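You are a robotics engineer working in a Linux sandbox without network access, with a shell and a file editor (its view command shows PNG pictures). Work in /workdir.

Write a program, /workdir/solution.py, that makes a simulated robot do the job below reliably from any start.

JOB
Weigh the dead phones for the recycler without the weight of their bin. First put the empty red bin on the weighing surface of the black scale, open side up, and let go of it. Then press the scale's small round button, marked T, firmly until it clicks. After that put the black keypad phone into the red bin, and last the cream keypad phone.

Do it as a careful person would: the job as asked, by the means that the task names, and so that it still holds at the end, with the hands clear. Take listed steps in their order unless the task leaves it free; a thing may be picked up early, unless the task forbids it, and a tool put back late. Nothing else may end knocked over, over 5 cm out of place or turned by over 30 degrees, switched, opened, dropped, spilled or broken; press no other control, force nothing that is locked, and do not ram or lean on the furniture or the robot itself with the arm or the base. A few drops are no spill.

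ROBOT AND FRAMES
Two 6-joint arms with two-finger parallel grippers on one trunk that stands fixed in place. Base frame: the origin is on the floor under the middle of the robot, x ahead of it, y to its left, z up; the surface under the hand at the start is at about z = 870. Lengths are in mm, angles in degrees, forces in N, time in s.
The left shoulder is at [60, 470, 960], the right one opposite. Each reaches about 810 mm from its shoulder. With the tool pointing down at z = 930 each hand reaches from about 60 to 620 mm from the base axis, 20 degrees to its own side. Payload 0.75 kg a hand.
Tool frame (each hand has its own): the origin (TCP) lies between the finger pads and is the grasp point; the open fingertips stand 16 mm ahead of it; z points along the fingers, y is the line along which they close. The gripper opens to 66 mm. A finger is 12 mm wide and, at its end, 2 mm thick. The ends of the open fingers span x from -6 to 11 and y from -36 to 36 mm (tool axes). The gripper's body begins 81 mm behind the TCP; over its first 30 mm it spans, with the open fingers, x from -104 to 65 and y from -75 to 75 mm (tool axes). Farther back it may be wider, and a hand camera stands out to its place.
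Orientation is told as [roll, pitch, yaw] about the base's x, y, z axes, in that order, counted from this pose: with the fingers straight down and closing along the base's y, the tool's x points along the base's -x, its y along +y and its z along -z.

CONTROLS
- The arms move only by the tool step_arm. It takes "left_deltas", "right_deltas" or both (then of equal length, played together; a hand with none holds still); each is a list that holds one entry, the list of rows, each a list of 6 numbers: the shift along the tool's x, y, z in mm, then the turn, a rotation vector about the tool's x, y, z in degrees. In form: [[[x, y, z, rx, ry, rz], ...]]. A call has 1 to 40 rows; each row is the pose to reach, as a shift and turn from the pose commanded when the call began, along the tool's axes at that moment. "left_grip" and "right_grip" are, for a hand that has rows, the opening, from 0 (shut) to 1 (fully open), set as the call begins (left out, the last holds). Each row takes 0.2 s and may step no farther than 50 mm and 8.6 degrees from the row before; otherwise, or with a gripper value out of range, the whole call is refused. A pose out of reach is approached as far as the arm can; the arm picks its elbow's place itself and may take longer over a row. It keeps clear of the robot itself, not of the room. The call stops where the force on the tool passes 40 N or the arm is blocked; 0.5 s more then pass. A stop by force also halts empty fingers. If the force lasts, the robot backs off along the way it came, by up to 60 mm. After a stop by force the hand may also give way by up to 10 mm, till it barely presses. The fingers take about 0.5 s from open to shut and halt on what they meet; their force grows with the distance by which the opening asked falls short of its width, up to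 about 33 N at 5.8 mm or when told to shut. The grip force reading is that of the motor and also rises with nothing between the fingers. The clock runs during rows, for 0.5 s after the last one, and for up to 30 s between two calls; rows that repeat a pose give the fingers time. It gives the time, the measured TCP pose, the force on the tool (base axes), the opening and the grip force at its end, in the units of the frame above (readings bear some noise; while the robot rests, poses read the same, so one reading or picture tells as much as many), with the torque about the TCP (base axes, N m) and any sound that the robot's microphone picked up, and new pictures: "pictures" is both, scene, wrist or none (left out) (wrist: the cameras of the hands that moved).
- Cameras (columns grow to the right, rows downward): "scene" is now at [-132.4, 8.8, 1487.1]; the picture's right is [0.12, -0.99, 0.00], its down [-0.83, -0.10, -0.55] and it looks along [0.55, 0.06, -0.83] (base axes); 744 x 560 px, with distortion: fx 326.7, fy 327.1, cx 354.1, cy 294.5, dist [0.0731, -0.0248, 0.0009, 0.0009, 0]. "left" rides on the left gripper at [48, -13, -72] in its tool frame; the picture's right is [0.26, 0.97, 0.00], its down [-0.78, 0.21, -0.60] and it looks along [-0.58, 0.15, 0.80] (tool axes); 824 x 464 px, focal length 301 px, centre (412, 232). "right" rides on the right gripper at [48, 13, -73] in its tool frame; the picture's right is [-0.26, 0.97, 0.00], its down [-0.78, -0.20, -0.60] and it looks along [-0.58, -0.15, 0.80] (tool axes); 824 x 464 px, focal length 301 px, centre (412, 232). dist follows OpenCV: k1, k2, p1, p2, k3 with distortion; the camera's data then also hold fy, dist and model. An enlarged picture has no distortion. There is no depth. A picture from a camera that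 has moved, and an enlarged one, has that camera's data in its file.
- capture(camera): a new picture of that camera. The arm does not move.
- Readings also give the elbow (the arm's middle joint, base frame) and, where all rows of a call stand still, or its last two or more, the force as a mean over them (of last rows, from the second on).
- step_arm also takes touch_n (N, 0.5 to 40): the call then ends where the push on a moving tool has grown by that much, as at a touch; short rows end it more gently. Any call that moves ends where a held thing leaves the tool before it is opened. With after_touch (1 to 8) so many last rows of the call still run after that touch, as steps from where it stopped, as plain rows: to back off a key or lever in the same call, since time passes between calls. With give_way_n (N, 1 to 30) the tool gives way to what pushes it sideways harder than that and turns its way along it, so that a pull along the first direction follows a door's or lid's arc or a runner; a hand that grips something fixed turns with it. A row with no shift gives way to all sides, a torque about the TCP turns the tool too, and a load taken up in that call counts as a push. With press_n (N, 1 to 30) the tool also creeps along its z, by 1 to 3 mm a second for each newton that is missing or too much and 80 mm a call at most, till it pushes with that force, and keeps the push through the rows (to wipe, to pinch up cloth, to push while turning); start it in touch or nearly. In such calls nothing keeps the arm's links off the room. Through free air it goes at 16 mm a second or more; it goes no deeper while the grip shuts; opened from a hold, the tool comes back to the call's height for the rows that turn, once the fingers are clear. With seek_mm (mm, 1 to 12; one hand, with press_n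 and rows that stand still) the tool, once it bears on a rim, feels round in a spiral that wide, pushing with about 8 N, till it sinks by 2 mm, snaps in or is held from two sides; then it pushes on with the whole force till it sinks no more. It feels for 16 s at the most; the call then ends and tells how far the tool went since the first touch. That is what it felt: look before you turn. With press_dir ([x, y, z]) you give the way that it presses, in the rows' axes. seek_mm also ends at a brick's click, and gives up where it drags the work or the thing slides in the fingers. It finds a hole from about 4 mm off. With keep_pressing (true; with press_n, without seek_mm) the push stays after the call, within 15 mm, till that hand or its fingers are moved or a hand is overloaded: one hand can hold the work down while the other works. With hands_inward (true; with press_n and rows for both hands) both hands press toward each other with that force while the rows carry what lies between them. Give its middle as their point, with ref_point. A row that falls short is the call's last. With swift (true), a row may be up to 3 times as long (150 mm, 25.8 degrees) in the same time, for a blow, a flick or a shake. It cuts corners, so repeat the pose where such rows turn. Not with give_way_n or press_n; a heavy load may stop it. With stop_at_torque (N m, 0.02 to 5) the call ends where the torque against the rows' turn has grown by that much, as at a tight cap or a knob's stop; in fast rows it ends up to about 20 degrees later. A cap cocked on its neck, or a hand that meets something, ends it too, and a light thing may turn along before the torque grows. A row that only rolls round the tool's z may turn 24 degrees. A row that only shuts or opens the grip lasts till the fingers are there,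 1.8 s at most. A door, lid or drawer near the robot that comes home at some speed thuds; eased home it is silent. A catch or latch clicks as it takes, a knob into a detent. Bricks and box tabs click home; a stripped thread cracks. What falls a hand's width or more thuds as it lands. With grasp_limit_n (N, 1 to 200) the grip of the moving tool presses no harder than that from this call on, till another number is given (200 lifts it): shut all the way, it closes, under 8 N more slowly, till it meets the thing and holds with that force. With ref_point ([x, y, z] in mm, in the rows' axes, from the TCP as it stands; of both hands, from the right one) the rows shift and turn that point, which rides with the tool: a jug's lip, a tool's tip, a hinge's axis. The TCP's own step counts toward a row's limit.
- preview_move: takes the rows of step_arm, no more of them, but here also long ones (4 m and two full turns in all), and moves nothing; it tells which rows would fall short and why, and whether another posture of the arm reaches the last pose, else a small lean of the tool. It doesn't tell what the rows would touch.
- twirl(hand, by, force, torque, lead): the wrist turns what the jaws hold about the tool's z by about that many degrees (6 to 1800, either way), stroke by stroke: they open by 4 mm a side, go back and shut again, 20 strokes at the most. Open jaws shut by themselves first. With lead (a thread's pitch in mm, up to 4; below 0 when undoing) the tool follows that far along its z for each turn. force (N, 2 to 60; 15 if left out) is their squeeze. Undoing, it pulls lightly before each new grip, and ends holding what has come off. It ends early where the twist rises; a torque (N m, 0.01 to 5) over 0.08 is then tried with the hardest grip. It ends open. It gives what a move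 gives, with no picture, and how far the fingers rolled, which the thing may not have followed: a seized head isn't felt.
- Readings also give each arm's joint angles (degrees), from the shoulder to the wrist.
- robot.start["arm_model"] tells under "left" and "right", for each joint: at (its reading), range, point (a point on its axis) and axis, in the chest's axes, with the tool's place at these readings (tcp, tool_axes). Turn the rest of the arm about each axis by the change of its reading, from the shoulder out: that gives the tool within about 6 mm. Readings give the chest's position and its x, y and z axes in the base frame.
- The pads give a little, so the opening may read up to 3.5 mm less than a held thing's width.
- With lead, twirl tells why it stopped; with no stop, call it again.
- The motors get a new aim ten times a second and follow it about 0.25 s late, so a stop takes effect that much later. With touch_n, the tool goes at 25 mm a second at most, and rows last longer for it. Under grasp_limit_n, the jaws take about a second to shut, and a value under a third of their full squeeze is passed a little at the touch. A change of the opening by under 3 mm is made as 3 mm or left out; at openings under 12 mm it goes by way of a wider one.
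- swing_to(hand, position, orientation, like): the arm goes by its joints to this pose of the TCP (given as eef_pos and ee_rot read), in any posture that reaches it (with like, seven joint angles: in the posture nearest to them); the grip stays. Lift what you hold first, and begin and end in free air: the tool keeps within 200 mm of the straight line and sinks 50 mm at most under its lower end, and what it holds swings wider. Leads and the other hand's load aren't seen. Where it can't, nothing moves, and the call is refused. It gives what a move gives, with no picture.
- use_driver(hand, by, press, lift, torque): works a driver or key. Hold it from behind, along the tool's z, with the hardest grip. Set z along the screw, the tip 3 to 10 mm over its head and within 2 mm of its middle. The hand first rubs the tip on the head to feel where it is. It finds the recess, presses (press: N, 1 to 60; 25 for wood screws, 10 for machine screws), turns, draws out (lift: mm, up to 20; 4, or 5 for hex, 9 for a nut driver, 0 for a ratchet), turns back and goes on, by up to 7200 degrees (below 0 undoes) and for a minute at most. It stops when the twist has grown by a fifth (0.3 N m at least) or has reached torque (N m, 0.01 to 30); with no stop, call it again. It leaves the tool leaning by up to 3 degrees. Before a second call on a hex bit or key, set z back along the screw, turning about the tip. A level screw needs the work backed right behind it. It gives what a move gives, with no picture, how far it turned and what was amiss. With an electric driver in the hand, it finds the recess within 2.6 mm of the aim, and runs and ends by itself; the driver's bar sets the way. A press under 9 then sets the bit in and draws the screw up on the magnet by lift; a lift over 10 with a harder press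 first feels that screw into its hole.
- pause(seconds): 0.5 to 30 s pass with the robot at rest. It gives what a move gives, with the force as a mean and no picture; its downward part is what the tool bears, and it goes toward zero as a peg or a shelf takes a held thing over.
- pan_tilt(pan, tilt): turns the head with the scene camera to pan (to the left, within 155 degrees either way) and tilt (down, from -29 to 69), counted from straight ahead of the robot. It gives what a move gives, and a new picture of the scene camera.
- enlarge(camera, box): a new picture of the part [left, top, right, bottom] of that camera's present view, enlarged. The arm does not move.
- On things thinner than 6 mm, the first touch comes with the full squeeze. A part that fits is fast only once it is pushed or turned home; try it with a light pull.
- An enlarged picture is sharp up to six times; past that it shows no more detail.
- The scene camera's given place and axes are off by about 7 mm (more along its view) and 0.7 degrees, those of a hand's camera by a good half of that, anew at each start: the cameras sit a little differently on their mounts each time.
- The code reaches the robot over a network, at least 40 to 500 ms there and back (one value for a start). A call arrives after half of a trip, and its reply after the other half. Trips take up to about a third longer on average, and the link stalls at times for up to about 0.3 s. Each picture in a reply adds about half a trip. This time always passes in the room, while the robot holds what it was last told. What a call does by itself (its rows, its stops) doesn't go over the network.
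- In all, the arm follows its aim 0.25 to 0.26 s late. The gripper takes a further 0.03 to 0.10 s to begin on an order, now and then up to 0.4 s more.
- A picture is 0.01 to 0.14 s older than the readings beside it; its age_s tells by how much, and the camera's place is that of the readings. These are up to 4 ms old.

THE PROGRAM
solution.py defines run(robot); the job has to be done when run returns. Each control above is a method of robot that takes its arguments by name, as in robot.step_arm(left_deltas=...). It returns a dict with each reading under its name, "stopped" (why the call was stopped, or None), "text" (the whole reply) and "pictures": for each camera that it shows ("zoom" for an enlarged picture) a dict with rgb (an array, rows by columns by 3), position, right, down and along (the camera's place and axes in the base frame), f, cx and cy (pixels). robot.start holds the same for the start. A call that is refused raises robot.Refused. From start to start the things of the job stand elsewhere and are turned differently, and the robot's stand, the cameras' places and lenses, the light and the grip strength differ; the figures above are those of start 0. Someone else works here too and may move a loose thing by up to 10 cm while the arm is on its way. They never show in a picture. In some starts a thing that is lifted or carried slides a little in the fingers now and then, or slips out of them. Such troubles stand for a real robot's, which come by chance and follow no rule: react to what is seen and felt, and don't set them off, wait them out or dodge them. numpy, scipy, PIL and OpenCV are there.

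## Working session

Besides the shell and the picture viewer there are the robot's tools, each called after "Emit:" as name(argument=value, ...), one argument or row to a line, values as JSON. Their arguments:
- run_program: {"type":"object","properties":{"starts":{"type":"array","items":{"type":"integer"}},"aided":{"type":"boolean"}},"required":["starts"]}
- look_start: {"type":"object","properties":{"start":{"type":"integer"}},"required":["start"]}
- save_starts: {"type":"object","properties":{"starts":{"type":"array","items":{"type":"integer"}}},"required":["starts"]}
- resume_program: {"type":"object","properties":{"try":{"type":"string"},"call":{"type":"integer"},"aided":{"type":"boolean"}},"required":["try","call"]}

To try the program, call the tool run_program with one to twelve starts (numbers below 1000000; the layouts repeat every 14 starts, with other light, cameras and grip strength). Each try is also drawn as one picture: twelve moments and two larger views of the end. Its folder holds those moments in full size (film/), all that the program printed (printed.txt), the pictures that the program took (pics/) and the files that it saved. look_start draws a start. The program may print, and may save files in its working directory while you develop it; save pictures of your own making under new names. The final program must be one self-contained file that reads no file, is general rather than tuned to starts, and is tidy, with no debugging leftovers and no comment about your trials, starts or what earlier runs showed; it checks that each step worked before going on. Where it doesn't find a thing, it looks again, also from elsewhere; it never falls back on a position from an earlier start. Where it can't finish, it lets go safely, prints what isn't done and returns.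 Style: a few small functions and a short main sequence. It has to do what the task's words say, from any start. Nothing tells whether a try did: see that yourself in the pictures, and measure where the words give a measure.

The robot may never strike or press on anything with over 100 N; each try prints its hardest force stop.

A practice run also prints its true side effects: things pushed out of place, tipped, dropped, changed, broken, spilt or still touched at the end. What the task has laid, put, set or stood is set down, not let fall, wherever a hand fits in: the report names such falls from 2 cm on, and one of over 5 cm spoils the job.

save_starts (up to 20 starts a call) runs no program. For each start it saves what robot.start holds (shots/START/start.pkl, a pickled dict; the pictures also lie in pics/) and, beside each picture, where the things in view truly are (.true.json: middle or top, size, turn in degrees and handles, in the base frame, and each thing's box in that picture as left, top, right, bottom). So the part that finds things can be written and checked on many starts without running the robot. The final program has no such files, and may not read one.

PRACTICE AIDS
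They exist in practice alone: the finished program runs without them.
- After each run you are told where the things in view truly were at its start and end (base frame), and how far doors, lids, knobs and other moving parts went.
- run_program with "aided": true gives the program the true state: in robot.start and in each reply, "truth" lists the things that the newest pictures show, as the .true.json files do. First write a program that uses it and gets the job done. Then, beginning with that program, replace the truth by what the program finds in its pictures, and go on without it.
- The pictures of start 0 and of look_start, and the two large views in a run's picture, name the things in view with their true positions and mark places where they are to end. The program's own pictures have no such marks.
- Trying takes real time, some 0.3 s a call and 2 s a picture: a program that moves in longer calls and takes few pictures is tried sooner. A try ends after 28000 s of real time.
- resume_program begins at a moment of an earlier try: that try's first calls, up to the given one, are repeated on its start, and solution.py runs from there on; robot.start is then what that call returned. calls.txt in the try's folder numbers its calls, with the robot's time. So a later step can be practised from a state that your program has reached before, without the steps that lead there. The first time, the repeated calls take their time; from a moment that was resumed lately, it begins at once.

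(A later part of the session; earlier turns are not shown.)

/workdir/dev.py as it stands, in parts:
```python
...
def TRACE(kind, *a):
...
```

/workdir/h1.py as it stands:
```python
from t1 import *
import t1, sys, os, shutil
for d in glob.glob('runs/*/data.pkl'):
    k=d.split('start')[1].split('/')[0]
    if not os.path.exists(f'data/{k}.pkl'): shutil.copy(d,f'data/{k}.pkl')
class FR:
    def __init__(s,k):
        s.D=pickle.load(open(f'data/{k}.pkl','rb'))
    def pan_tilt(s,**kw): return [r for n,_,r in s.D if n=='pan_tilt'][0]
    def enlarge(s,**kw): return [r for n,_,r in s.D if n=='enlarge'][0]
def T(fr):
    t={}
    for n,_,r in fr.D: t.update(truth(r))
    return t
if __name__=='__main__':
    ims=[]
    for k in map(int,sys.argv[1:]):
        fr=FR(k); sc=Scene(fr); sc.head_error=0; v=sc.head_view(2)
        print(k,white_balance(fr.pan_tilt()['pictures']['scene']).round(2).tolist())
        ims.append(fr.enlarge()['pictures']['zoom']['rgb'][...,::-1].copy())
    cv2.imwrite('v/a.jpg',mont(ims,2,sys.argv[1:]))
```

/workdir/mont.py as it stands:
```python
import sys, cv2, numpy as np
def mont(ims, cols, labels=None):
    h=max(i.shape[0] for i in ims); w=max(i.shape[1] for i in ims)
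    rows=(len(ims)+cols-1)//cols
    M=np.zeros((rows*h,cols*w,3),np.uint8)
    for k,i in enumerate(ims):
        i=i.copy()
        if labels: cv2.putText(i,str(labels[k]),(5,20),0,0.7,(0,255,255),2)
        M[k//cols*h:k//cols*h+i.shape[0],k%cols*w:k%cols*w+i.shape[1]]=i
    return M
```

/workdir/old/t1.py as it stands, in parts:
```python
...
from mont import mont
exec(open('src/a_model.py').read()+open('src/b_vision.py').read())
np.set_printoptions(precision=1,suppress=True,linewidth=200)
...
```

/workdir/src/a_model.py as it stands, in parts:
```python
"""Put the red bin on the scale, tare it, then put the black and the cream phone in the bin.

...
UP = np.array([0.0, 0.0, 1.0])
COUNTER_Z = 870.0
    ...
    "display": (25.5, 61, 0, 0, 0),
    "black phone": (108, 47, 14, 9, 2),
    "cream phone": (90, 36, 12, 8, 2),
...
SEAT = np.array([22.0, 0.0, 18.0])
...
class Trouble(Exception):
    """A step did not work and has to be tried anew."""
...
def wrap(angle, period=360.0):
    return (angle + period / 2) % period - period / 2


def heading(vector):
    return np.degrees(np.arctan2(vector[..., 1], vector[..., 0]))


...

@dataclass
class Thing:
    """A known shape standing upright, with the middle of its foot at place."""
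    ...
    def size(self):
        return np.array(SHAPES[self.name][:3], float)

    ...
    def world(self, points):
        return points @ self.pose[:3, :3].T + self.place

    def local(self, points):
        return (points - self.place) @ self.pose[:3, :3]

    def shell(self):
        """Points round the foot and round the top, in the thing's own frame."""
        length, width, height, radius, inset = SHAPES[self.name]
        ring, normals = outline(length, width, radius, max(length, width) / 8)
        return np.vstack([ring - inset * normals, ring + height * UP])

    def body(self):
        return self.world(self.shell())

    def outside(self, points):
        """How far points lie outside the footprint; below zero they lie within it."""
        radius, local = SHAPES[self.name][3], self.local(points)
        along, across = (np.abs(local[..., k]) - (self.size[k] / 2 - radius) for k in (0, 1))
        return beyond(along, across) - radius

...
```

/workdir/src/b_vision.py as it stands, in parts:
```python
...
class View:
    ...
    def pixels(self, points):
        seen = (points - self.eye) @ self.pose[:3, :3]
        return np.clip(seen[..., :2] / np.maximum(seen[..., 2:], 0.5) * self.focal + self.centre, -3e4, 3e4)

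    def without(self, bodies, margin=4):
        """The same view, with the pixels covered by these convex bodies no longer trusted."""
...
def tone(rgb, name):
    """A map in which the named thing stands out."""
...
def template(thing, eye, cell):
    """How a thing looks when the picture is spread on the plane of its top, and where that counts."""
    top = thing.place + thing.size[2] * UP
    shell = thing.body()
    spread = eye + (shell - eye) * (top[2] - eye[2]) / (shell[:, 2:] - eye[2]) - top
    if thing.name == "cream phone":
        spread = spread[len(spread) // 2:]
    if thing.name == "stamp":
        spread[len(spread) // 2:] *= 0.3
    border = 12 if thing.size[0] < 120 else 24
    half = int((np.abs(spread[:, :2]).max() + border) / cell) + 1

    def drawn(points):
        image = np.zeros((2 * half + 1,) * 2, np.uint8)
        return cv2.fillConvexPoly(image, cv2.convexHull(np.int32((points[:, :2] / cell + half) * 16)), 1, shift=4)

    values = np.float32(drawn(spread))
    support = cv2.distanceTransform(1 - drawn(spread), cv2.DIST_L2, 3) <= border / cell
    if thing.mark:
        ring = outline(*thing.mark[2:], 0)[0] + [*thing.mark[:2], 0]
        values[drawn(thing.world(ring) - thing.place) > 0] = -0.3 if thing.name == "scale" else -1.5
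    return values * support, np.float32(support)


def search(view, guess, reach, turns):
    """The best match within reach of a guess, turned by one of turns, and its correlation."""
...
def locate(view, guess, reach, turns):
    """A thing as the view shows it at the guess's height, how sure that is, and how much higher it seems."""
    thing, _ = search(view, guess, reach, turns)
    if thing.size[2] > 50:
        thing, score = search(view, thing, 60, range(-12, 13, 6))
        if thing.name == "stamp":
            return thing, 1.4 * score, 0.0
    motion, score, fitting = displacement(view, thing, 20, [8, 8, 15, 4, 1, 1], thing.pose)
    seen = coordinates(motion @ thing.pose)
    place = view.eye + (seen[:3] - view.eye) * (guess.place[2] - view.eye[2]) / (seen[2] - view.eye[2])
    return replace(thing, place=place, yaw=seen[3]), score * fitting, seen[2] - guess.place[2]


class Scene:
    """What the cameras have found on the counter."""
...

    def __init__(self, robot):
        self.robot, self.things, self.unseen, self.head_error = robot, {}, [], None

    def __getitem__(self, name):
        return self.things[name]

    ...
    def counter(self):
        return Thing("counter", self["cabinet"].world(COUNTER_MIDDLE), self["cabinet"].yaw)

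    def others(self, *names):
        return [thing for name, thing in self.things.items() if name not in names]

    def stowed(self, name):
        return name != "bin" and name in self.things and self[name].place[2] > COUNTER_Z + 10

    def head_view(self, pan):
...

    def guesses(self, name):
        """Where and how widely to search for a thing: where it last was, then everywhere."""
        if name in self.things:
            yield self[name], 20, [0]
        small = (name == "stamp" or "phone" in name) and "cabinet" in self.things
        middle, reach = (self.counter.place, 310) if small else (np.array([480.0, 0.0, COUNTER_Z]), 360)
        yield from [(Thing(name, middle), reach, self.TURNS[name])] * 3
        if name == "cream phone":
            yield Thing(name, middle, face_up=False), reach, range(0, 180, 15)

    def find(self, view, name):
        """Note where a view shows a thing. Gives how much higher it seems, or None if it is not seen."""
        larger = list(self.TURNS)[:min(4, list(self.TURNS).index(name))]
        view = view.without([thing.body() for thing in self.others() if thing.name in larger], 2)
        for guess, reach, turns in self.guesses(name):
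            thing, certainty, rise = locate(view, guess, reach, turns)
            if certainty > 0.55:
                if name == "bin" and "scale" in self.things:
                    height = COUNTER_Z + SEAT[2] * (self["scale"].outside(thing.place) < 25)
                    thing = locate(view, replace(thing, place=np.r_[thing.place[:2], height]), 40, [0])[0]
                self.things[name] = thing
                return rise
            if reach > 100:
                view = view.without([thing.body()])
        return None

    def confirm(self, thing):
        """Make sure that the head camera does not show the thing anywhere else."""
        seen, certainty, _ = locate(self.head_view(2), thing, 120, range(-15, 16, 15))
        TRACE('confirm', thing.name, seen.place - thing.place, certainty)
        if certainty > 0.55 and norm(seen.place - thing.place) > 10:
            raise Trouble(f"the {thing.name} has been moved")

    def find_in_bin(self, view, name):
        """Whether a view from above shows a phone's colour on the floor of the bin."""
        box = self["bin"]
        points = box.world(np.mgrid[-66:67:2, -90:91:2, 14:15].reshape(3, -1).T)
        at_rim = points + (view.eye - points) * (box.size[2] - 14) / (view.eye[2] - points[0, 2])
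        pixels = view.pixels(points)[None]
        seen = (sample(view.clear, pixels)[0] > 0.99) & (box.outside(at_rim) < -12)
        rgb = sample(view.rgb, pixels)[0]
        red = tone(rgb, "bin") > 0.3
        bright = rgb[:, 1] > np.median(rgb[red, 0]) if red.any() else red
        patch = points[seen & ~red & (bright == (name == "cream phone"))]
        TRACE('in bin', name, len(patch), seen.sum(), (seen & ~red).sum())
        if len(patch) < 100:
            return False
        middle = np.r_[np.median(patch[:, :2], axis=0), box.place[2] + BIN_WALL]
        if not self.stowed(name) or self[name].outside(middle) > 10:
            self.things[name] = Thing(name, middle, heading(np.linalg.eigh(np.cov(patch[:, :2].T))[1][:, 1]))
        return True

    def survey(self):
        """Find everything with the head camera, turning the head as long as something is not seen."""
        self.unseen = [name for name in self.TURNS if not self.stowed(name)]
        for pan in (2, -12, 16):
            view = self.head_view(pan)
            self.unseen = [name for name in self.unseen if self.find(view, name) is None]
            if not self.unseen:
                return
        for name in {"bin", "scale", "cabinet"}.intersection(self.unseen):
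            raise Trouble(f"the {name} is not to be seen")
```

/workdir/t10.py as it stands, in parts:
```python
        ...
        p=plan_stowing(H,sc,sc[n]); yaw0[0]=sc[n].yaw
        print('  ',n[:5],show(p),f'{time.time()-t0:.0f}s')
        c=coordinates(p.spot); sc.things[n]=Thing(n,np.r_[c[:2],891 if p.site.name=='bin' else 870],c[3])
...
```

Emit:
run_program(
  starts=[54,55,56,57,58,62,64,66,67,68,69,81],
  aided=true,
)

```text
start 54: the program ran to its end; ended at 11 s after 6 calls; force stops 0; side effects: none; picture: runs/013_start54/film.png
truly, at the start (base frame, mm): scrap bin middle [460.0, 193.0, 915.0], turned -5.0 degrees; parts scale pan top [541.0, -7.0, 888.0], turned -85.0 degrees; parts scale tare button middle [443.0, -71.0, 889.0], slid to -0.0 (shut 0.0, open 2.0); black keypad phone middle [595.0, -193.0, 877.0], turned 135.0 degrees; cream keypad phone middle [499.0, -230.0, 876.0], turned -159.0 degrees; rubber stamp middle [383.0, -242.0, 909.0], turned 97.0 degrees; parts scale middle [523.0, -9.0, 879.0], turned -85.0 degrees
truly, at the end (base frame, mm): scrap bin middle [460.0, 193.0, 915.0], turned -5.0 degrees; parts scale pan top [541.0, -7.0, 888.0], turned -85.0 degrees; parts scale tare button middle [443.0, -71.0, 889.0], slid to -0.0 (shut 0.0, open 2.0); black keypad phone middle [595.0, -193.0, 877.0], turned 135.0 degrees; cream keypad phone middle [499.0, -230.0, 876.0], turned -159.0 degrees; rubber stamp middle [383.0, -242.0, 909.0], turned 97.0 degrees
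truly, parts that move: parts scale tare button slides from 0 (shut) to 2 (open) mm: -0 at the start, -0 to -0 on the way, -0 at the end

start 55: the program ran to its end; ended at 12 s after 6 calls; force stops 0; side effects: none; picture: runs/013_start55/film.png
truly, at the start (base frame, mm): scrap bin middle [536.0, 254.0, 915.0], turned -97.0 degrees; parts scale pan top [534.0, 26.0, 888.0], turned -92.0 degrees; parts scale tare button middle [428.0, -25.0, 889.0], slid to -0.0 (shut 0.0, open 2.0); black keypad phone middle [557.0, -141.0, 877.0], turned -10.0 degrees; cream keypad phone middle [431.0, -151.0, 876.0], turned 36.0 degrees; rubber stamp middle [348.0, -187.0, 909.0], turned 90.0 degrees; parts scale middle [516.0, 27.0, 879.0], turned -92.0 degrees
truly, at the end (base frame, mm): scrap bin middle [536.0, 254.0, 915.0], turned -97.0 degrees; parts scale pan top [534.0, 26.0, 888.0], turned -92.0 degrees; parts scale tare button middle [428.0, -25.0, 889.0], slid to -0.0 (shut 0.0, open 2.0); black keypad phone middle [557.0, -141.0, 877.0], turned -10.0 degrees; cream keypad phone middle [431.0, -151.0, 876.0], turned 36.0 degrees; rubber stamp middle [348.0, -187.0, 909.0], turned 90.0 degrees
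truly, parts that move: parts scale tare button slides from 0 (shut) to 2 (open) mm: -0 at the start, -0 to -0 on the way, -0 at the end

start 56: the program ran to its end; ended at 23 s after 10 calls; force stops 0; side effects: none; picture: runs/013_start56/film.png
truly, at the start (base frame, mm): scrap bin middle [340.0, 244.0, 915.0], turned -154.0 degrees; parts scale pan top [473.0, 34.0, 888.0], turned -83.0 degrees; parts scale tare button middle [376.0, -33.0, 889.0], slid to -0.0 (shut 0.0, open 2.0); black keypad phone middle [653.0, -164.0, 877.0], turned -173.0 degrees; cream keypad phone middle [446.0, -137.0, 876.0], turned 48.0 degrees; rubber stamp middle [322.0, -205.0, 909.0], turned 99.0 degrees; parts scale middle [455.0, 32.0, 879.0], turned -83.0 degrees; top left parts cabinet drawer middle [704.0, 238.0, 1104.0], slid to 0.0 (shut 0.0, open 125.0); top second parts cabinet drawer middle [716.0, 142.0, 1104.0], slid to 0.0 (shut 0.0, open 125.0); middle left parts cabinet drawer middle [704.0, 238.0, 1007.0], slid to 0.0 (shut 0.0, open 125.0); middle second parts cabinet drawer middle [716.0, 142.0, 1007.0], slid to 0.0 (shut 0.0, open 125.0); top third parts cabinet drawer middle [727.0, 46.0, 1104.0], slid to 0.0 (shut 0.0, open 125.0)
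truly, at the end (base frame, mm): scrap bin middle [340.0, 244.0, 915.0], turned -154.0 degrees; parts scale pan top [473.0, 34.0, 888.0], turned -83.0 degrees; parts scale tare button middle [376.0, -33.0, 889.0], slid to -0.0 (shut 0.0, open 2.0); black keypad phone middle [653.0, -164.0, 877.0], turned -173.0 degrees; cream keypad phone middle [446.0, -137.0, 876.0], turned 48.0 degrees; rubber stamp middle [322.0, -205.0, 909.0], turned 99.0 degrees
truly, parts that move: parts scale tare button slides from 0 (shut) to 2 (open) mm: -0 at the start, -0 to -0 on the way, -0 at the end; top left parts cabinet drawer slides from 0 (shut) to 125 (open) mm: 0 at the start, 0 to 0 on the way, 0 at the end; top second parts cabinet drawer slides from 0 (shut) to 125 (open) mm: 0 at the start, 0 to 0 on the way, 0 at the end; middle left parts cabinet drawer slides from 0 (shut) to 125 (open) mm: 0 at the start, 0 to 0 on the way, 0 at the end; middle second parts cabinet drawer slides from 0 (shut) to 125 (open) mm: 0 at the start, 0 to 0 on the way, 0 at the end; top third parts cabinet drawer slides from 0 (shut) to 125 (open) mm: 0 at the start, 0 to 0 on the way, 0 at the end

start 57: the program ran to its end; ended at 11 s after 6 calls; force stops 0; side effects: none; picture: runs/013_start57/film.png
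truly, at the start (base frame, mm): scrap bin middle [509.0, 243.0, 915.0], turned 177.0 degrees; parts scale pan top [482.0, 49.0, 888.0], turned -87.0 degrees; parts scale tare button middle [381.0, -10.0, 889.0], slid to -0.0 (shut 0.0, open 2.0); black keypad phone middle [617.0, -202.0, 877.0], turned 114.0 degrees; cream keypad phone middle [493.0, -150.0, 876.0], turned -54.0 degrees; rubber stamp middle [314.0, -179.0, 909.0], turned 95.0 degrees; parts scale middle [464.0, 48.0, 879.0], turned -87.0 degrees
truly, at the end (base frame, mm): scrap bin middle [509.0, 243.0, 915.0], turned 177.0 degrees; parts scale pan top [482.0, 49.0, 888.0], turned -87.0 degrees; parts scale tare button middle [381.0, -10.0, 889.0], slid to -0.0 (shut 0.0, open 2.0); black keypad phone middle [617.0, -202.0, 877.0], turned 114.0 degrees; cream keypad phone middle [493.0, -150.0, 876.0], turned -54.0 degrees; rubber stamp middle [314.0, -179.0, 909.0], turned 95.0 degrees
truly, parts that move: parts scale tare button slides from 0 (shut) to 2 (open) mm: -0 at the start, -0 to -0 on the way, -0 at the end

start 58: the program ran to its end; ended at 12 s after 6 calls; force stops 0; side effects: none; picture: runs/013_start58/film.png
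truly, at the start (base frame, mm): scrap bin middle [432.0, 202.0, 915.0], turned -36.0 degrees; parts scale pan top [456.0, -31.0, 888.0], turned -88.0 degrees; parts scale tare button middle [354.0, -90.0, 889.0], slid to -0.0 (shut 0.0, open 2.0); black keypad phone middle [559.0, -185.0, 877.0], turned 34.0 degrees; cream keypad phone middle [401.0, -240.0, 876.0], turned 29.0 degrees; rubber stamp middle [287.0, -258.0, 909.0], turned 94.0 degrees; parts scale middle [438.0, -31.0, 879.0], turned -88.0 degrees; top right parts cabinet drawer middle [736.0, -135.0, 1104.0], slid to 0.0 (shut 0.0, open 125.0); top third parts cabinet drawer middle [732.0, -38.0, 1104.0], slid to 0.0 (shut 0.0, open 125.0); middle right parts cabinet drawer middle [736.0, -135.0, 1007.0], slid to 0.0 (shut 0.0, open 125.0)
truly, at the end (base frame, mm): scrap bin middle [432.0, 202.0, 915.0], turned -36.0 degrees; parts scale pan top [456.0, -31.0, 888.0], turned -88.0 degrees; parts scale tare button middle [354.0, -90.0, 889.0], slid to -0.0 (shut 0.0, open 2.0); black keypad phone middle [559.0, -185.0, 877.0], turned 34.0 degrees; cream keypad phone middle [401.0, -240.0, 876.0], turned 29.0 degrees; rubber stamp middle [287.0, -258.0, 909.0], turned 94.0 degrees
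truly, parts that move: parts scale tare button slides from 0 (shut) to 2 (open) mm: -0 at the start, -0 to -0 on the way, -0 at the end; top right parts cabinet drawer slides from 0 (shut) to 125 (open) mm: 0 at the start, 0 to 0 on the way, 0 at the end; top third parts cabinet drawer slides from 0 (shut) to 125 (open) mm: 0 at the start, 0 to 0 on the way, 0 at the end; middle right parts cabinet drawer slides from 0 (shut) to 125 (open) mm: 0 at the start, 0 to 0 on the way, 0 at the end

start 62: the program ran to its end; ended at 11 s after 6 calls; force stops 0; side effects: none; picture: runs/013_start62/film.png
truly, at the start (base frame, mm): scrap bin middle [382.0, 206.0, 915.0], turned -32.0 degrees; parts scale pan top [439.0, -11.0, 888.0], turned -86.0 degrees; parts scale tare button middle [340.0, -73.0, 889.0], slid to -0.0 (shut 0.0, open 2.0); black keypad phone middle [576.0, -200.0, 877.0], turned -175.0 degrees; cream keypad phone middle [429.0, -200.0, 876.0], turned 108.0 degrees; rubber stamp middle [278.0, -243.0, 909.0], turned 96.0 degrees; parts scale middle [421.0, -12.0, 879.0], turned -86.0 degrees; top right parts cabinet drawer middle [726.0, -106.0, 1104.0], slid to 0.0 (shut 0.0, open 125.0); top second parts cabinet drawer middle [712.0, 88.0, 1104.0], slid to 0.0 (shut 0.0, open 125.0); middle right parts cabinet drawer middle [726.0, -106.0, 1007.0], slid to 0.0 (shut 0.0, open 125.0); top third parts cabinet drawer middle [719.0, -9.0, 1104.0], slid to 0.0 (shut 0.0, open 125.0); top left parts cabinet drawer middle [705.0, 184.0, 1104.0], slid to 0.0 (shut 0.0, open 125.0)
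truly, at the end (base frame, mm): scrap bin middle [382.0, 206.0, 915.0], turned -32.0 degrees; parts scale pan top [439.0, -11.0, 888.0], turned -86.0 degrees; parts scale tare button middle [340.0, -73.0, 889.0], slid to -0.0 (shut 0.0, open 2.0); black keypad phone middle [576.0, -200.0, 877.0], turned -175.0 degrees; cream keypad phone middle [429.0, -200.0, 876.0], turned 108.0 degrees; rubber stamp middle [278.0, -243.0, 909.0], turned 96.0 degrees
truly, parts that move: parts scale tare button slides from 0 (shut) to 2 (open) mm: -0 at the start, -0 to -0 on the way, -0 at the end; top right parts cabinet drawer slides from 0 (shut) to 125 (open) mm: 0 at the start, 0 to 0 on the way, 0 at the end; top second parts cabinet drawer slides from 0 (shut) to 125 (open) mm: 0 at the start, 0 to 0 on the way, 0 at the end; middle right parts cabinet drawer slides from 0 (shut) to 125 (open) mm: 0 at the start, 0 to 0 on the way, 0 at the end; top third parts cabinet drawer slides from 0 (shut) to 125 (open) mm: 0 at the start, 0 to 0 on the way, 0 at the end; top left parts cabinet drawer slides from 0 (shut) to 125 (open) mm: 0 at the start, 0 to 0 on the way, 0 at the end

start 64: the program ran to its end; ended at 11 s after 6 calls; force stops 0; side effects: none; picture: runs/013_start64/film.png
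truly, at the start (base frame, mm): scrap bin middle [509.0, 198.0, 915.0], turned -35.0 degrees; parts scale pan top [425.0, -8.0, 888.0], turned -95.0 degrees; parts scale tare button middle [317.0, -53.0, 889.0], slid to -0.0 (shut 0.0, open 2.0); black keypad phone middle [494.0, -181.0, 877.0], turned 108.0 degrees; cream keypad phone middle [256.0, -144.0, 876.0], turned 80.0 degrees; rubber stamp middle [228.0, -211.0, 909.0], turned 87.0 degrees; parts scale middle [407.0, -7.0, 879.0], turned -95.0 degrees; top right parts cabinet drawer middle [688.0, -149.0, 1104.0], slid to 0.0 (shut 0.0, open 125.0); top second parts cabinet drawer middle [705.0, 45.0, 1104.0], slid to 0.0 (shut 0.0, open 125.0); top third parts cabinet drawer middle [697.0, -52.0, 1104.0], slid to 0.0 (shut 0.0, open 125.0); top left parts cabinet drawer middle [714.0, 141.0, 1104.0], slid to 0.0 (shut 0.0, open 125.0); middle right parts cabinet drawer middle [688.0, -149.0, 1007.0], slid to 0.0 (shut 0.0, open 125.0)
truly, at the end (base frame, mm): scrap bin middle [509.0, 198.0, 915.0], turned -35.0 degrees; parts scale pan top [425.0, -8.0, 888.0], turned -95.0 degrees; parts scale tare button middle [317.0, -53.0, 889.0], slid to -0.0 (shut 0.0, open 2.0); black keypad phone middle [494.0, -181.0, 877.0], turned 108.0 degrees; cream keypad phone middle [256.0, -144.0, 876.0], turned 80.0 degrees; rubber stamp middle [228.0, -211.0, 909.0], turned 87.0 degrees
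truly, parts that move: parts scale tare button slides from 0 (shut) to 2 (open) mm: -0 at the start, -0 to -0 on the way, -0 at the end; top right parts cabinet drawer slides from 0 (shut) to 125 (open) mm: 0 at the start, 0 to 0 on the way, 0 at the end; top second parts cabinet drawer slides from 0 (shut) to 125 (open) mm: 0 at the start, 0 to 0 on the way, 0 at the end; top third parts cabinet drawer slides from 0 (shut) to 125 (open) mm: 0 at the start, 0 to 0 on the way, 0 at the end; top left parts cabinet drawer slides from 0 (shut) to 125 (open) mm: 0 at the start, 0 to 0 on the way, 0 at the end; middle right parts cabinet drawer slides from 0 (shut) to 125 (open) mm: 0 at the start, 0 to 0 on the way, 0 at the end

start 66: the program ran to its end; ended at 23 s after 10 calls; force stops 0; side effects: none; picture: runs/013_start66/film.png
truly, at the start (base frame, mm): scrap bin middle [502.0, 227.0, 915.0], turned 4.0 degrees; parts scale pan top [494.0, 5.0, 888.0], turned -93.0 degrees; parts scale tare button middle [387.0, -45.0, 889.0], slid to -0.0 (shut 0.0, open 2.0); black keypad phone middle [578.0, -256.0, 877.0], turned 18.0 degrees; cream keypad phone middle [437.0, -182.0, 876.0], turned 96.0 degrees; rubber stamp middle [306.0, -206.0, 909.0], turned 89.0 degrees; parts scale middle [476.0, 6.0, 879.0], turned -93.0 degrees
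truly, at the end (base frame, mm): scrap bin middle [502.0, 227.0, 915.0], turned 4.0 degrees; parts scale pan top [494.0, 5.0, 888.0], turned -93.0 degrees; parts scale tare button middle [387.0, -45.0, 889.0], slid to -0.0 (shut 0.0, open 2.0); black keypad phone middle [578.0, -256.0, 877.0], turned 18.0 degrees; cream keypad phone middle [437.0, -182.0, 876.0], turned 96.0 degrees; rubber stamp middle [306.0, -206.0, 909.0], turned 89.0 degrees
truly, parts that move: parts scale tare button slides from 0 (shut) to 2 (open) mm: -0 at the start, -0 to -0 on the way, -0 at the end

start 67: the program ran to its end; ended at 11 s after 6 calls; force stops 0; side effects: none; picture: runs/013_start67/film.png
truly, at the start (base frame, mm): scrap bin middle [530.0, 199.0, 915.0], turned 180.0 degrees; parts scale pan top [503.0, -4.0, 888.0], turned -92.0 degrees; parts scale tare button middle [397.0, -55.0, 889.0], slid to -0.0 (shut 0.0, open 2.0); black keypad phone middle [520.0, -164.0, 877.0], turned -141.0 degrees; cream keypad phone middle [390.0, -240.0, 876.0], turned 33.0 degrees; rubber stamp middle [317.0, -217.0, 909.0], turned 90.0 degrees; parts scale middle [485.0, -3.0, 879.0], turned -92.0 degrees
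truly, at the end (base frame, mm): scrap bin middle [530.0, 199.0, 915.0], turned 180.0 degrees; parts scale pan top [503.0, -4.0, 888.0], turned -92.0 degrees; parts scale tare button middle [397.0, -55.0, 889.0], slid to -0.0 (shut 0.0, open 2.0); black keypad phone middle [520.0, -164.0, 877.0], turned -141.0 degrees; cream keypad phone middle [390.0, -240.0, 876.0], turned 33.0 degrees; rubber stamp middle [317.0, -217.0, 909.0], turned 90.0 degrees
truly, parts that move: parts scale tare button slides from 0 (shut) to 2 (open) mm: -0 at the start, -0 to -0 on the way, -0 at the end

start 68: the program ran to its end; ended at 11 s after 6 calls; force stops 0; side effects: none; picture: runs/013_start68/film.png
truly, at the start (base frame, mm): scrap bin middle [460.0, 193.0, 915.0], turned -5.0 degrees; parts scale pan top [541.0, -7.0, 888.0], turned -85.0 degrees; parts scale tare button middle [443.0, -71.0, 889.0], slid to -0.0 (shut 0.0, open 2.0); black keypad phone middle [595.0, -193.0, 877.0], turned 135.0 degrees; cream keypad phone middle [499.0, -230.0, 876.0], turned -159.0 degrees; rubber stamp middle [383.0, -242.0, 909.0], turned 97.0 degrees; parts scale middle [523.0, -9.0, 879.0], turned -85.0 degrees
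truly, at the end (base frame, mm): scrap bin middle [460.0, 193.0, 915.0], turned -5.0 degrees; parts scale pan top [541.0, -7.0, 888.0], turned -85.0 degrees; parts scale tare button middle [443.0, -71.0, 889.0], slid to -0.0 (shut 0.0, open 2.0); black keypad phone middle [595.0, -193.0, 877.0], turned 135.0 degrees; cream keypad phone middle [499.0, -230.0, 876.0], turned -159.0 degrees; rubber stamp middle [383.0, -242.0, 909.0], turned 97.0 degrees
truly, parts that move: parts scale tare button slides from 0 (shut) to 2 (open) mm: -0 at the start, -0 to -0 on the way, -0 at the end

start 69: the program ran to its end; ended at 11 s after 6 calls; force stops 0; side effects: none; picture: runs/013_start69/film.png
truly, at the start (base frame, mm): scrap bin middle [536.0, 254.0, 915.0], turned -97.0 degrees; parts scale pan top [534.0, 26.0, 888.0], turned -92.0 degrees; parts scale tare button middle [428.0, -25.0, 889.0], slid to -0.0 (shut 0.0, open 2.0); black keypad phone middle [557.0, -141.0, 877.0], turned -10.0 degrees; cream keypad phone middle [431.0, -151.0, 876.0], turned 36.0 degrees; rubber stamp middle [348.0, -187.0, 909.0], turned 90.0 degrees; parts scale middle [516.0, 27.0, 879.0], turned -92.0 degrees
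truly, at the end (base frame, mm): scrap bin middle [536.0, 254.0, 915.0], turned -97.0 degrees; parts scale pan top [534.0, 26.0, 888.0], turned -92.0 degrees; parts scale tare button middle [428.0, -25.0, 889.0], slid to -0.0 (shut 0.0, open 2.0); black keypad phone middle [557.0, -141.0, 877.0], turned -10.0 degrees; cream keypad phone middle [431.0, -151.0, 876.0], turned 36.0 degrees; rubber stamp middle [348.0, -187.0, 909.0], turned 90.0 degrees
truly, parts that move: parts scale tare button slides from 0 (shut) to 2 (open) mm: -0 at the start, -0 to -0 on the way, -0 at the end

start 81: the program ran to its end; ended at 11 s after 6 calls; force stops 0; side effects: none; picture: runs/013_start81/film.png
truly, at the start (base frame, mm): scrap bin middle [530.0, 199.0, 915.0], turned 180.0 degrees; parts scale pan top [503.0, -4.0, 888.0], turned -92.0 degrees; parts scale tare button middle [397.0, -55.0, 889.0], slid to -0.0 (shut 0.0, open 2.0); black keypad phone middle [520.0, -164.0, 877.0], turned -141.0 degrees; cream keypad phone middle [390.0, -240.0, 876.0], turned 33.0 degrees; rubber stamp middle [317.0, -217.0, 909.0], turned 90.0 degrees; parts scale middle [485.0, -3.0, 879.0], turned -92.0 degrees
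truly, at the end (base frame, mm): scrap bin middle [530.0, 199.0, 915.0], turned 180.0 degrees; parts scale pan top [503.0, -4.0, 888.0], turned -92.0 degrees; parts scale tare button middle [397.0, -55.0, 889.0], slid to -0.0 (shut 0.0, open 2.0); black keypad phone middle [520.0, -164.0, 877.0], turned -141.0 degrees; cream keypad phone middle [390.0, -240.0, 876.0], turned 33.0 degrees; rubber stamp middle [317.0, -217.0, 909.0], turned 90.0 degrees
truly, parts that move: parts scale tare button slides from 0 (shut) to 2 (open) mm: -0 at the start, -0 to -0 on the way, -0 at the end
```

```bash
cd /workdir && python - <<'EOF'
def sub(path, old, new, count=1):
    s=open(path).read()
    assert old in s, (path, old)
    open(path,'w').write(s.replace(old,new,count))
a,b='src/a_model.py','src/b_vision.py'
sub(a,'''        return np.vstack([ring - inset * normals, ring + height * UP])
''','''        top = ring * [0.6, 0.35, 1] if self.name == "stamp" else ring
        return np.vstack([ring - inset * normals, top + height * UP])
''')
sub(b,'''    if thing.name == "stamp":
        spread[len(spread) // 2:] *= 0.3
''','')
sub(b,'''    if thing.size[2] > 50:
        thing, score = search(view, thing, 60, range(-12, 13, 6))
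''','''    if thing.size[2] > 50:
        # A tall thing's outline depends on where it stands, so the search is repeated from there.
        thing, _ = search(view, replace(thing, yaw=guess.yaw), 60, turns)
        thing, score = search(view, thing, 60, range(-12, 13, 6))
''')
s=open(b).read()
i=s.index('    def __init__(self, robot):'); j=s.index('    def __getitem__')
s=s[:i]+'''    def __init__(self, robot):
        self.robot, self.things, self.unseen, self.head_error = robot, {}, set(self.TURNS), None

'''+s[j:]
i=s.index('    def guesses'); j=s.index('    def confirm')
s=s[:i]+'''    def guesses(self, name):
        """Where and how widely to search for a thing: where it last was, then everywhere."""
        if name in self.things:
            yield self[name], 20, [0]
        small = (name == "stamp" or "phone" in name) and "cabinet" in self.things
        middle, reach = (self.counter.place, 310) if small else (np.array([480.0, 0.0, COUNTER_Z]), 360)
        yield from [(Thing(name, middle), reach, self.TURNS[name])] * 4

    def find(self, view, name):
        """Note where a view shows a thing. Gives how much higher it seems, or None if it is not seen."""
        plainer = list(self.TURNS)[:list(self.TURNS).index(name)]
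        view = view.without([self[other].body() for other in plainer if other not in self.unseen], 2)
        for face_up in (True, False) if name == "cream phone" else (True,):
            rest = view
            for guess, reach, turns in self.guesses(name):
                thing, certainty, rise = locate(rest, replace(guess, face_up=face_up), reach, turns)
                TRACE('find', name, face_up, reach, thing.place, round(thing.yaw), round(certainty, 2))
                if certainty > CERTAIN:
                    self.note(self.at_true_height(view, thing))
                    return rise
                if reach > 100:
                    rest = rest.without([thing.body()])
        return None

    def at_true_height(self, view, thing):
        """The bin located anew, on the scale if it lies over that and else on the counter."""
        if thing.name != "bin" or "scale" not in self.things:
            return thing
        height = COUNTER_Z + SEAT[2] * (self["scale"].outside(thing.place) < 25)
        return locate(view, replace(thing, place=np.r_[thing.place[:2], height]), 40, [0])[0]

'''+s[j:]
i=s.index('    def survey')
s=s[:i]+'''    def survey(self):
        """Find everything with the head camera, turning the head as long as something is not seen."""
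        self.unseen = {name for name in self.TURNS if not self.stowed(name)}
        for pan in (2, -12, 16):
            view = self.head_view(pan)
            for name in filter(self.unseen.__contains__, self.TURNS):
                self.find(view, name)
            if not self.unseen:
                return
        for name in self.unseen & {"bin", "scale", "cabinet"}:
            raise Trouble(f"the {name} is not to be seen")
'''
open(b,'w').write(s)
sub(b,'''    def others(self, *names):''','''    def note(self, thing):
        self.things[thing.name] = thing
        self.unseen.discard(thing.name)

    def forget(self, name):
        self.things.pop(name, None)
        self.unseen.add(name)

    def others(self, *names):''')
sub(b,'if certainty > 0.55 and norm','if certainty > CERTAIN and norm')
sub(b,'''            self.things[name] = Thing(name, middle, heading(np.linalg.eigh(np.cov(patch[:, :2].T))[1][:, 1]))''','''            self.note(Thing(name, middle, heading(np.linalg.eigh(np.cov(patch[:, :2].T))[1][:, 1])))''')
sub(b,'''@dataclass
class View:''','''# How well a thing has to match a picture to count as seen.
CERTAIN = 0.55


@dataclass
class View:''')
EOF
cat > h3.py <<'EOF'
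from h1 import *
mode=sys.argv[1]; ks=sorted(int(f[5:-4]) for f in glob.glob('data/*.pkl'))[int(sys.argv[2])::2]
for k in ks:
    fr=FR(k); tr=T(fr); rec=[]
    t1.TRACE=lambda kind,*a: kind=='find' and rec.append(a)
    sc=Scene(fr); t0=time.time(); v=sc.head_view(2)
    for n in sc.TURNS: sc.find(v,n)
    off=sc['scale'].place-tr['scale'].place
    if mode=='n':
        print(k,f'{sc.head_error:.0f}',np.int32(off[:2]),end=' ')
        for n in sc.TURNS:
            c=[r[5] for r in rec if r[0]==n]
            e='' if n not in tr or n not in sc.things else f'{norm(sc[n].place-tr[n].place-off):.0f}mm{wrap(sc[n].yaw-tr[n].yaw,180):+.0f}'
            print('|',n[:3],' '.join(f'{x:.2f}' for x in c),e,'MISS' if n in sc.unseen else '',end='')
        print(f' {time.time()-t0:.0f}s',flush=True)
    else:
        print(k,end=' ')
        for n in ('black phone','cream phone'):
            m=np.uint8(v.without([sc[n].body()],5).clear==0); rgb=cv2.inpaint(np.uint8(np.clip(v.rgb,0,255)),m,3,cv2.INPAINT_TELEA)
            keep=sc[n]; sc.forget(n); rec.clear(); sc.find(replace(v,rgb=np.float32(rgb)),n); sc.note(keep)
            b=max(rec,key=lambda r:r[5]); print('|',n[:3],' '.join(f'{r[5]:.2f}' for r in rec),np.int32(sc.counter.local(b[3])[:2]),end='')
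        print(flush=True)
EOF
export OMP_NUM_THREADS=1 OPENBLAS_NUM_THREADS=1; python h1.py 34 39 >/dev/null; (python h3.py n 0 > v/p1.txt 2>&1 & python h3.py n 1 > v/p2.txt 2>&1; wait); cat v/p1.txt v/p2.txt | sort -n
```

```text
34 -8 [-7 -3] | bin 0.81 0.85 4mm+0 | sca 0.79 0.82 0mm+1 | cab 0.80  | sta 0.93 9mm+6 | bla 0.76 1mm-1 | cre 0.76 2mm+0  4s
38 7 [-9 -2] | bin 0.89 0.87 2mm+1 | sca 0.86 0.85 0mm+0 | cab 0.85  | sta 0.95 6mm+1 | bla 0.77 2mm-1 | cre 0.81 2mm-1  4s
39 -1 [  2 -16] | bin 0.84 0.85 3mm-1 | sca 0.84 0.84 0mm-1 | cab 0.83  | sta 0.92 1mm-12 | bla 0.79 2mm+0 | cre 0.83 3mm-1  4s
42 -5 [ 13 -20] | bin 0.85 0.86 5mm+0 | sca 0.82 0.83 0mm-0 | cab 0.84  | sta 0.91 5mm-9 | bla 0.74 5mm+3 | cre 0.81 2mm-0  4s
43 -6 [-9 -6] | bin 0.82 0.83 1mm+0 | sca 0.82 0.83 0mm-1 | cab 0.82  | sta 0.95 5mm-5 | bla 0.74 1mm+1 | cre 0.80 1mm-1  4s
44 1 [-1  2] | bin 0.88 0.87 2mm-0 | sca 0.81 0.81 0mm+0 | cab 0.85  | sta 0.90 3mm+8 | bla 0.73 2mm-1 | cre 0.76 2mm-0  4s
45 1 [14  7] | bin 0.88 0.87 1mm-0 | sca 0.86 0.86 0mm-0 | cab 0.84  | sta 0.95 5mm-2 | bla 0.77 2mm-1 | cre 0.81 2mm+0  4s
46 -16 [  7 -13] | bin 0.79 0.85 3mm-1 | sca 0.79 0.84 0mm-1 | cab 0.82  | sta 0.93 5mm-9 | bla 0.77 2mm-0 | cre 0.81 1mm-0  4s
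47 6 [-2 -1] | bin 0.89 0.87 1mm+0 | sca 0.85 0.84 0mm+0 | cab 0.85  | sta 0.94 4mm-7 | bla 0.76 2mm+1 | cre 0.82 1mm-0  4s
48 -6 [14 -2] | bin 0.82 0.85 4mm-0 | sca 0.81 0.83 0mm+0 | cab 0.86  | sta 0.93 3mm-6 | bla 0.76 3mm-1 | cre 0.81 1mm-0  4s
49 -0 [ 0 -7] | bin 0.85 0.85 1mm+0 | sca 0.84 0.85 0mm+0 | cab 0.85  | sta 0.95 2mm+4 | bla 0.76 2mm+1 | cre 0.80 1mm-1  4s
50 -4 [ 7 -2] | bin 0.87 0.88 1mm-0 | sca 0.79 0.80 0mm-0 | cab 0.84  | sta 0.96 3mm+3 | bla 0.75 2mm-1 | cre 0.77 2mm-0  4s
51 -8 [6 0] | bin 0.85 0.87 2mm+0 | sca 0.82 0.84 0mm+0 | cab 0.82  | sta 0.94 5mm+12 | bla 0.76 0mm-1 | cre 0.77 1mm+1  4s
52 9 [1 1] | bin 0.90 0.89 1mm+1 | sca 0.85 0.84 0mm+1 | cab 0.86  | sta 0.93 6mm+1 | bla 0.77 1mm+0 | cre 0.79 2mm-1  4s
53 4 [2 4] | bin 0.83 0.85 3mm+0 | sca 0.85 0.84 0mm+0 | cab 0.86  | sta 0.93 7mm-12 | bla 0.79 3mm+1 | cre 0.83 4mm+1  4s
54 -9 [8 2] | bin 0.84 0.88 3mm+1 | sca 0.82 0.83 0mm+0 | cab 0.83  | sta 0.90 4mm-19 | bla 0.74 0mm+0 | cre 0.79 2mm-1  4s
55 -9 [14  1] | bin 0.84 0.88 2mm+0 | sca 0.82 0.84 0mm-0 | cab 0.83  | sta 0.90 3mm+0 | bla 0.74 2mm-1 | cre 0.78 1mm-1  4s
56 -13 [18 -5] | bin 0.83 0.87 1mm-0 | sca 0.80 0.82 0mm-1 | cab 0.84  | sta 0.91 2mm-9 | bla 0.74 2mm-2 | cre 0.80 2mm-1  4s
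57 -9 [-8 -3] | bin 0.81 0.84 2mm-0 | sca 0.81 0.84 0mm-1 | cab 0.82  | sta 0.92 4mm-11 | bla 0.73 4mm+0 | cre 0.76 2mm-2  4s
58 -12 [-7  0] | bin 0.82 0.84 2mm-1 | sca 0.80 0.83 0mm+0 | cab 0.81  | sta 0.93 5mm+8 | bla 0.76 3mm-1 | cre 0.78 2mm-0  4s
62 -3 [-9  7] | bin 0.86 0.88 2mm-0 | sca 0.80 0.81 0mm+0 | cab 0.82  | sta 0.95 6mm+6 | bla 0.75 1mm-1 | cre 0.78 1mm+0  4s
64 0 [-5 -4] | bin 0.86 0.86 2mm-1 | sca 0.82 0.83 0mm-1 | cab 0.80  | sta 0.97 2mm+15 | bla 0.78 2mm-1 | cre 0.78 1mm-0  4s
66 2 [-9  6] | bin 0.88 0.87 3mm+1 | sca 0.84 0.84 0mm+1 | cab 0.84  | sta 0.95 8mm-5 | bla 0.78 3mm+0 | cre 0.81 3mm-0  4s
67 -5 [0 0] | bin 0.84 0.85 2mm-0 | sca 0.83 0.85 0mm-0 | cab 0.83  | sta 0.91 2mm-12 | bla 0.79 1mm+1 | cre 0.84 1mm+0  4s
68 -11 [-2 -5] | bin 0.82 0.87 1mm+0 | sca 0.80 0.83 0mm-0 | cab 0.81  | sta 0.89 3mm-19 | bla 0.74 2mm+0 | cre 0.79 1mm-1  4s
69 -11 [-4  7] | bin 0.84 0.88 2mm+1 | sca 0.82 0.84 0mm+0 | cab 0.81  | sta 0.94 7mm-6 | bla 0.75 2mm-1 | cre 0.80 1mm-1  4s
81 1 [ 5 -6] | bin 0.82 0.82 1mm-1 | sca 0.85 0.84 0mm-0 | cab 0.84  | sta 0.91 3mm-12 | bla 0.79 1mm+1 | cre 0.83 1mm-0  4s
```

```bash
cd /workdir && cat > h4.py <<'EOF'
from h1 import *
ks=sorted(int(f[5:-4]) for f in glob.glob('data/*.pkl'))[int(sys.argv[1])::2]
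rng=np.random.default_rng(int(sys.argv[1])); bad=[]; cs=[]; fps=[]
def hull(v,t,m): return np.uint8(v.without([t.body()],m).clear==0)
for k in ks:
    fr=FR(k); rec=[]; t1.TRACE=lambda kind,*a: kind=='find' and rec.append(a)
    sc=Scene(fr); v=sc.head_view(2)
    for n in sc.TURNS: sc.find(v,n)
    base=np.uint8(np.clip(v.rgb,0,255)); orig=dict(sc.things)
    front=((tone(v.rgb,'bin')>0.3)&(hull(v,sc['bin'],2)>0))|((tone(v.rgb,'stamp')>0.5)&(hull(v,sc['stamp'],3)>0))
    for n in ('black phone','cream phone'):
        if n[0]=='c' and k%14 in(11,8): continue
        er=cv2.inpaint(base,hull(v,orig[n],5),3,cv2.INPAINT_TELEA)
        sc.things=dict(orig); sc.unseen=set(); sc.forget(n); rec.clear(); sc.find(replace(v,rgb=np.float32(er)),n); b=max(rec,key=lambda r:r[5]); fps.append((b[5],k,n[:3],b[1],np.int32(sc.counter.local(b[3])[:2]).tolist()))
        for it in range(8):
            while True:
                t=Thing(n,sc.counter.world(np.r_[rng.uniform(-270,200),rng.uniform(-280,280),0]),rng.uniform(0,360))
                g=min(o.outside(t.body()).min() for m,o in orig.items() if m!=n); e=-sc.counter.outside(t.body()).max()
                if g>1 and e>-10 and min(g,e)<25: break
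            q=np.array([[-40,-20,0],[40,-20,0],[40,20,0],[-40,20,0.]])+t.size[2]*0.6*UP
            Hm=cv2.getPerspectiveTransform(np.float32(v.pixels(orig[n].world(q))),np.float32(v.pixels(t.world(q))))
            w=cv2.warpPerspective(base,Hm,base.shape[1::-1]); m=cv2.warpPerspective(np.float32(hull(v,orig[n],0)),Hm,base.shape[1::-1])*~front
            if sc.counter.local(t.place)[0]>110: m*=1-hull(v,sc['cabinet'],0)
            im=er*(1-m[...,None])+w*m[...,None]; v2=replace(v,rgb=np.float32(im))
            sc.things=dict(orig); sc.unseen=set(); sc.forget(n); rec.clear(); sc.find(v2,n)
            ok=n in sc.things and norm(sc[n].place-t.place)<7 and abs(wrap(sc[n].yaw-t.yaw,180))<6
            cs.append(rec[-1][5] if ok else 0)
            if not ok:
                b=min(rec,key=lambda r:norm(r[3]-t.place)); print(k,n,'found' if n in sc.things else 'miss',int(norm(b[3]-t.place)),b[5],flush=True)
                p=np.int32(v.pixels(t.place[None])[0]); bad.append(cv2.resize(np.uint8(cv2.getRectSubPix(np.uint8(im),(110,90),(float(p[0]),float(p[1]))))[...,::-1],None,fx=2,fy=2))
print(len(cs),np.percentile(cs,[5,10,25,50]).round(2).tolist()); print(sorted(fps)[-6:])
pickle.dump(bad,open(f'v/bad{sys.argv[1]}.pkl','wb'))
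EOF
export OMP_NUM_THREADS=1 OPENBLAS_NUM_THREADS=1; (python h4.py 0 > v/p1.txt 2>&1 & python h4.py 1 > v/p2.txt 2>&1; wait); cat v/p1.txt v/p2.txt; python -c "
import pickle,cv2
from mont import mont
b=pickle.load(open('v/bad0.pkl','rb'))+pickle.load(open('v/bad1.pkl','rb'))
cv2.imwrite('v/a.jpg',mont(b,7,[str(i) for i in range(len(b))]))"
```

```text
34 black phone miss 7 0.5
34 black phone miss 6 0.31
34 black phone miss 4 0.52
34 black phone miss 0 0.3
34 cream phone miss 202 0.11
34 cream phone miss 253 0.11
34 cream phone miss 252 0.11
34 cream phone miss 222 0.11
34 cream phone miss 246 0.11
34 cream phone found 8 0.76
39 black phone miss 3 0.41
39 black phone miss 3 0.41
39 black phone miss 2 0.42
43 black phone miss 3 0.41
43 black phone miss 2 0.5
43 black phone miss 3 0.4
43 black phone miss 2 0.4
43 black phone miss 2 0.45
43 black phone miss 4 0.38
43 black phone miss 0 0.49
43 cream phone found 7 0.8
43 cream phone found 8 0.81
45 black phone miss 3 0.44
45 black phone miss 291 0.03
45 black phone miss 3 0.49
45 cream phone miss 296 0.19
47 black phone miss 4 0.32
47 black phone miss 1 0.33
47 black phone miss 3 0.38
47 black phone miss 4 0.42
47 black phone miss 1 0.53
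47 cream phone miss 223 0.25
47 cream phone found 8 0.8
47 cream phone found 7 0.84
47 cream phone miss 241 0.17
49 black phone miss 1 0.53
49 black phone miss 1 0.49
49 black phone miss 0 0.43
49 black phone miss 4 0.36
49 black phone miss 3 0.45
49 cream phone found 8 0.82
49 cream phone found 9 0.81
49 cream phone miss 315 0.07
51 black phone miss 3 0.23
51 black phone miss 4 0.35
51 black phone miss 7 0.53
51 black phone miss 6 0.43
51 black phone miss 2 0.53
51 black phone miss 1 0.52
51 cream phone found 8 0.79
51 cream phone found 9 0.79
51 cream phone found 8 0.8
53 black phone miss 1 0.49
55 black phone miss 5 0.43
55 black phone miss 179 0.02
55 black phone miss 3 0.24
55 black phone miss 0 0.54
55 black phone miss 4 0.39
55 black phone miss 43 0.06
55 black phone miss 5 0.21
55 cream phone found 7 0.76
55 cream phone found 7 0.81
57 black phone miss 0 0.49
57 black phone miss 3 0.49
57 black phone miss 3 0.42
57 black phone miss 1 0.38
57 black phone miss 3 0.53
62 black phone miss 2 0.35
62 black phone miss 0 0.51
62 black phone miss 7 0.34
62 black phone miss 7 0.34
62 cream phone found 8 0.79
62 cream phone found 8 0.8
66 black phone miss 4 0.4
66 black phone miss 4 0.4
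66 black phone miss 2 0.47
66 black phone miss 4 0.44
66 black phone miss 6 0.43
66 cream phone found 7 0.83
66 cream phone found 9 0.82
68 black phone miss 146 0.13
68 black phone miss 2 0.43
68 black phone miss 7 0.21
68 black phone miss 1 0.41
68 black phone miss 34 0.45
68 cream phone found 8 0.8
68 cream phone found 9 0.78
68 cream phone found 10 0.71
81 black phone miss 1 0.5
81 black phone miss 1 0.37
81 black phone miss 3 0.37
200 [0.0, 0.0, 0.0, 0.59]
[(np.float64(0.41), 51, 'bla', True, [-316, 182]), (np.float64(0.43), 47, 'cre', False, [-277, 249]), (np.float64(0.49), 49, 'cre', False, [-298, -184]), (np.float64(0.5), 45, 'cre', False, [-300, -173]), (np.float64(0.53), 62, 'cre', False, [-294, 237]), (np.float64(0.54), 43, 'cre', False, [-293, 238])]
38 black phone miss 2 0.42
38 black phone miss 0 0.43
38 black phone miss 4 0.4
38 black phone miss 3 0.44
38 black phone miss 5 0.37
38 cream phone found 9 0.85
38 cream phone found 8 0.83
42 black phone miss 4 0.35
42 black phone miss 3 0.47
42 black phone miss 6 0.53
42 black phone miss 33 0.52
42 cream phone found 10 0.81
42 cream phone miss 174 0.24
42 cream phone found 8 0.81
42 cream phone found 7 0.82
44 black phone miss 3 0.27
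44 black phone miss 181 0.09
44 black phone miss 4 0.54
44 black phone miss 5 0.38
44 black phone miss 3 0.42
44 cream phone miss 217 0.1
44 cream phone miss 249 0.1
44 cream phone miss 183 0.1
46 black phone miss 4 0.3
46 black phone miss 3 0.34
46 black phone miss 8 0.47
46 black phone miss 5 0.35
46 black phone miss 2 0.31
46 black phone miss 6 0.4
46 black phone miss 4 0.34
46 black phone miss 5 0.43
46 cream phone found 8 0.83
46 cream phone miss 313 0.13
46 cream phone found 8 0.83
46 cream phone miss 321 0.13
48 black phone miss 3 0.52
48 black phone miss 0 0.52
48 black phone miss 0 0.51
48 black phone miss 4 0.35
48 black phone miss 1 0.53
48 cream phone found 7 0.82
48 cream phone miss 222 0.11
48 cream phone found 9 0.73
48 cream phone found 8 0.82
48 cream phone found 9 0.84
50 black phone miss 3 0.43
50 black phone miss 2 0.54
50 black phone miss 2 0.4
52 black phone miss 2 0.41
52 black phone miss 7 0.54
52 black phone miss 4 0.24
52 black phone miss 4 0.44
52 black phone miss 3 0.29
52 black phone miss 2 0.55
52 black phone miss 2 0.34
52 cream phone found 8 0.84
52 cream phone found 7 0.81
52 cream phone miss 190 0.1
54 black phone miss 5 0.46
54 black phone miss 186 0.15
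54 black phone miss 177 0.15
54 black phone miss 4 0.39
54 black phone miss 5 0.31
54 black phone miss 199 0.15
54 cream phone found 7 0.77
54 cream phone found 9 0.78
54 cream phone miss 250 0.14
56 black phone miss 4 0.33
56 black phone miss 3 0.44
56 black phone miss 6 0.41
56 black phone miss 2 0.3
56 black phone miss 6 0.28
56 black phone miss 6 0.54
56 black phone miss 5 0.41
56 cream phone found 9 0.68
56 cream phone found 7 0.82
56 cream phone found 9 0.76
56 cream phone found 7 0.78
56 cream phone found 7 0.8
56 cream phone miss 244 0.13
58 black phone miss 1 0.38
58 black phone miss 2 0.44
58 black phone miss 4 0.48
58 black phone miss 0 0.38
58 black phone miss 5 0.42
58 cream phone found 9 0.77
58 cream phone miss 272 0.2
58 cream phone miss 221 0.05
64 black phone miss 0 0.54
64 black phone miss 1 0.47
64 black phone miss 3 0.46
64 black phone miss 0 0.43
67 black phone miss 2 0.46
67 black phone miss 2 0.47
67 black phone miss 4 0.44
67 black phone miss 2 0.43
67 black phone miss 1 0.39
69 black phone miss 2 0.5
69 black phone miss 9 0.24
69 black phone miss 7 0.43
69 black phone miss 184 0.01
69 black phone miss 0 0.39
69 black phone miss 7 0.36
69 black phone miss 3 0.52
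69 cream phone miss 262 0.08
69 cream phone found 7 0.77
69 cream phone miss 269 0.08
69 cream phone found 7 0.81
184 [0.0, 0.0, 0.0, 0.0]
[(np.float64(0.34), 69, 'cre', False, [-276, -249]), (np.float64(0.35), 46, 'cre', False, [-272, -249]), (np.float64(0.35), 56, 'cre', False, [-297, 171]), (np.float64(0.37), 48, 'cre', False, [-279, 211]), (np.float64(0.44), 42, 'cre', False, [-252, 275]), (np.float64(0.51), 44, 'cre', False, [-296, -98])]
```

View /workdir/v/a.jpg

```text
read_image /workdir/v/a.jpg failed: ret.returncode=1, ret.stderr=b'convert: the picture is 1540x5220 pixels; each side may be at most 4096\n'
```

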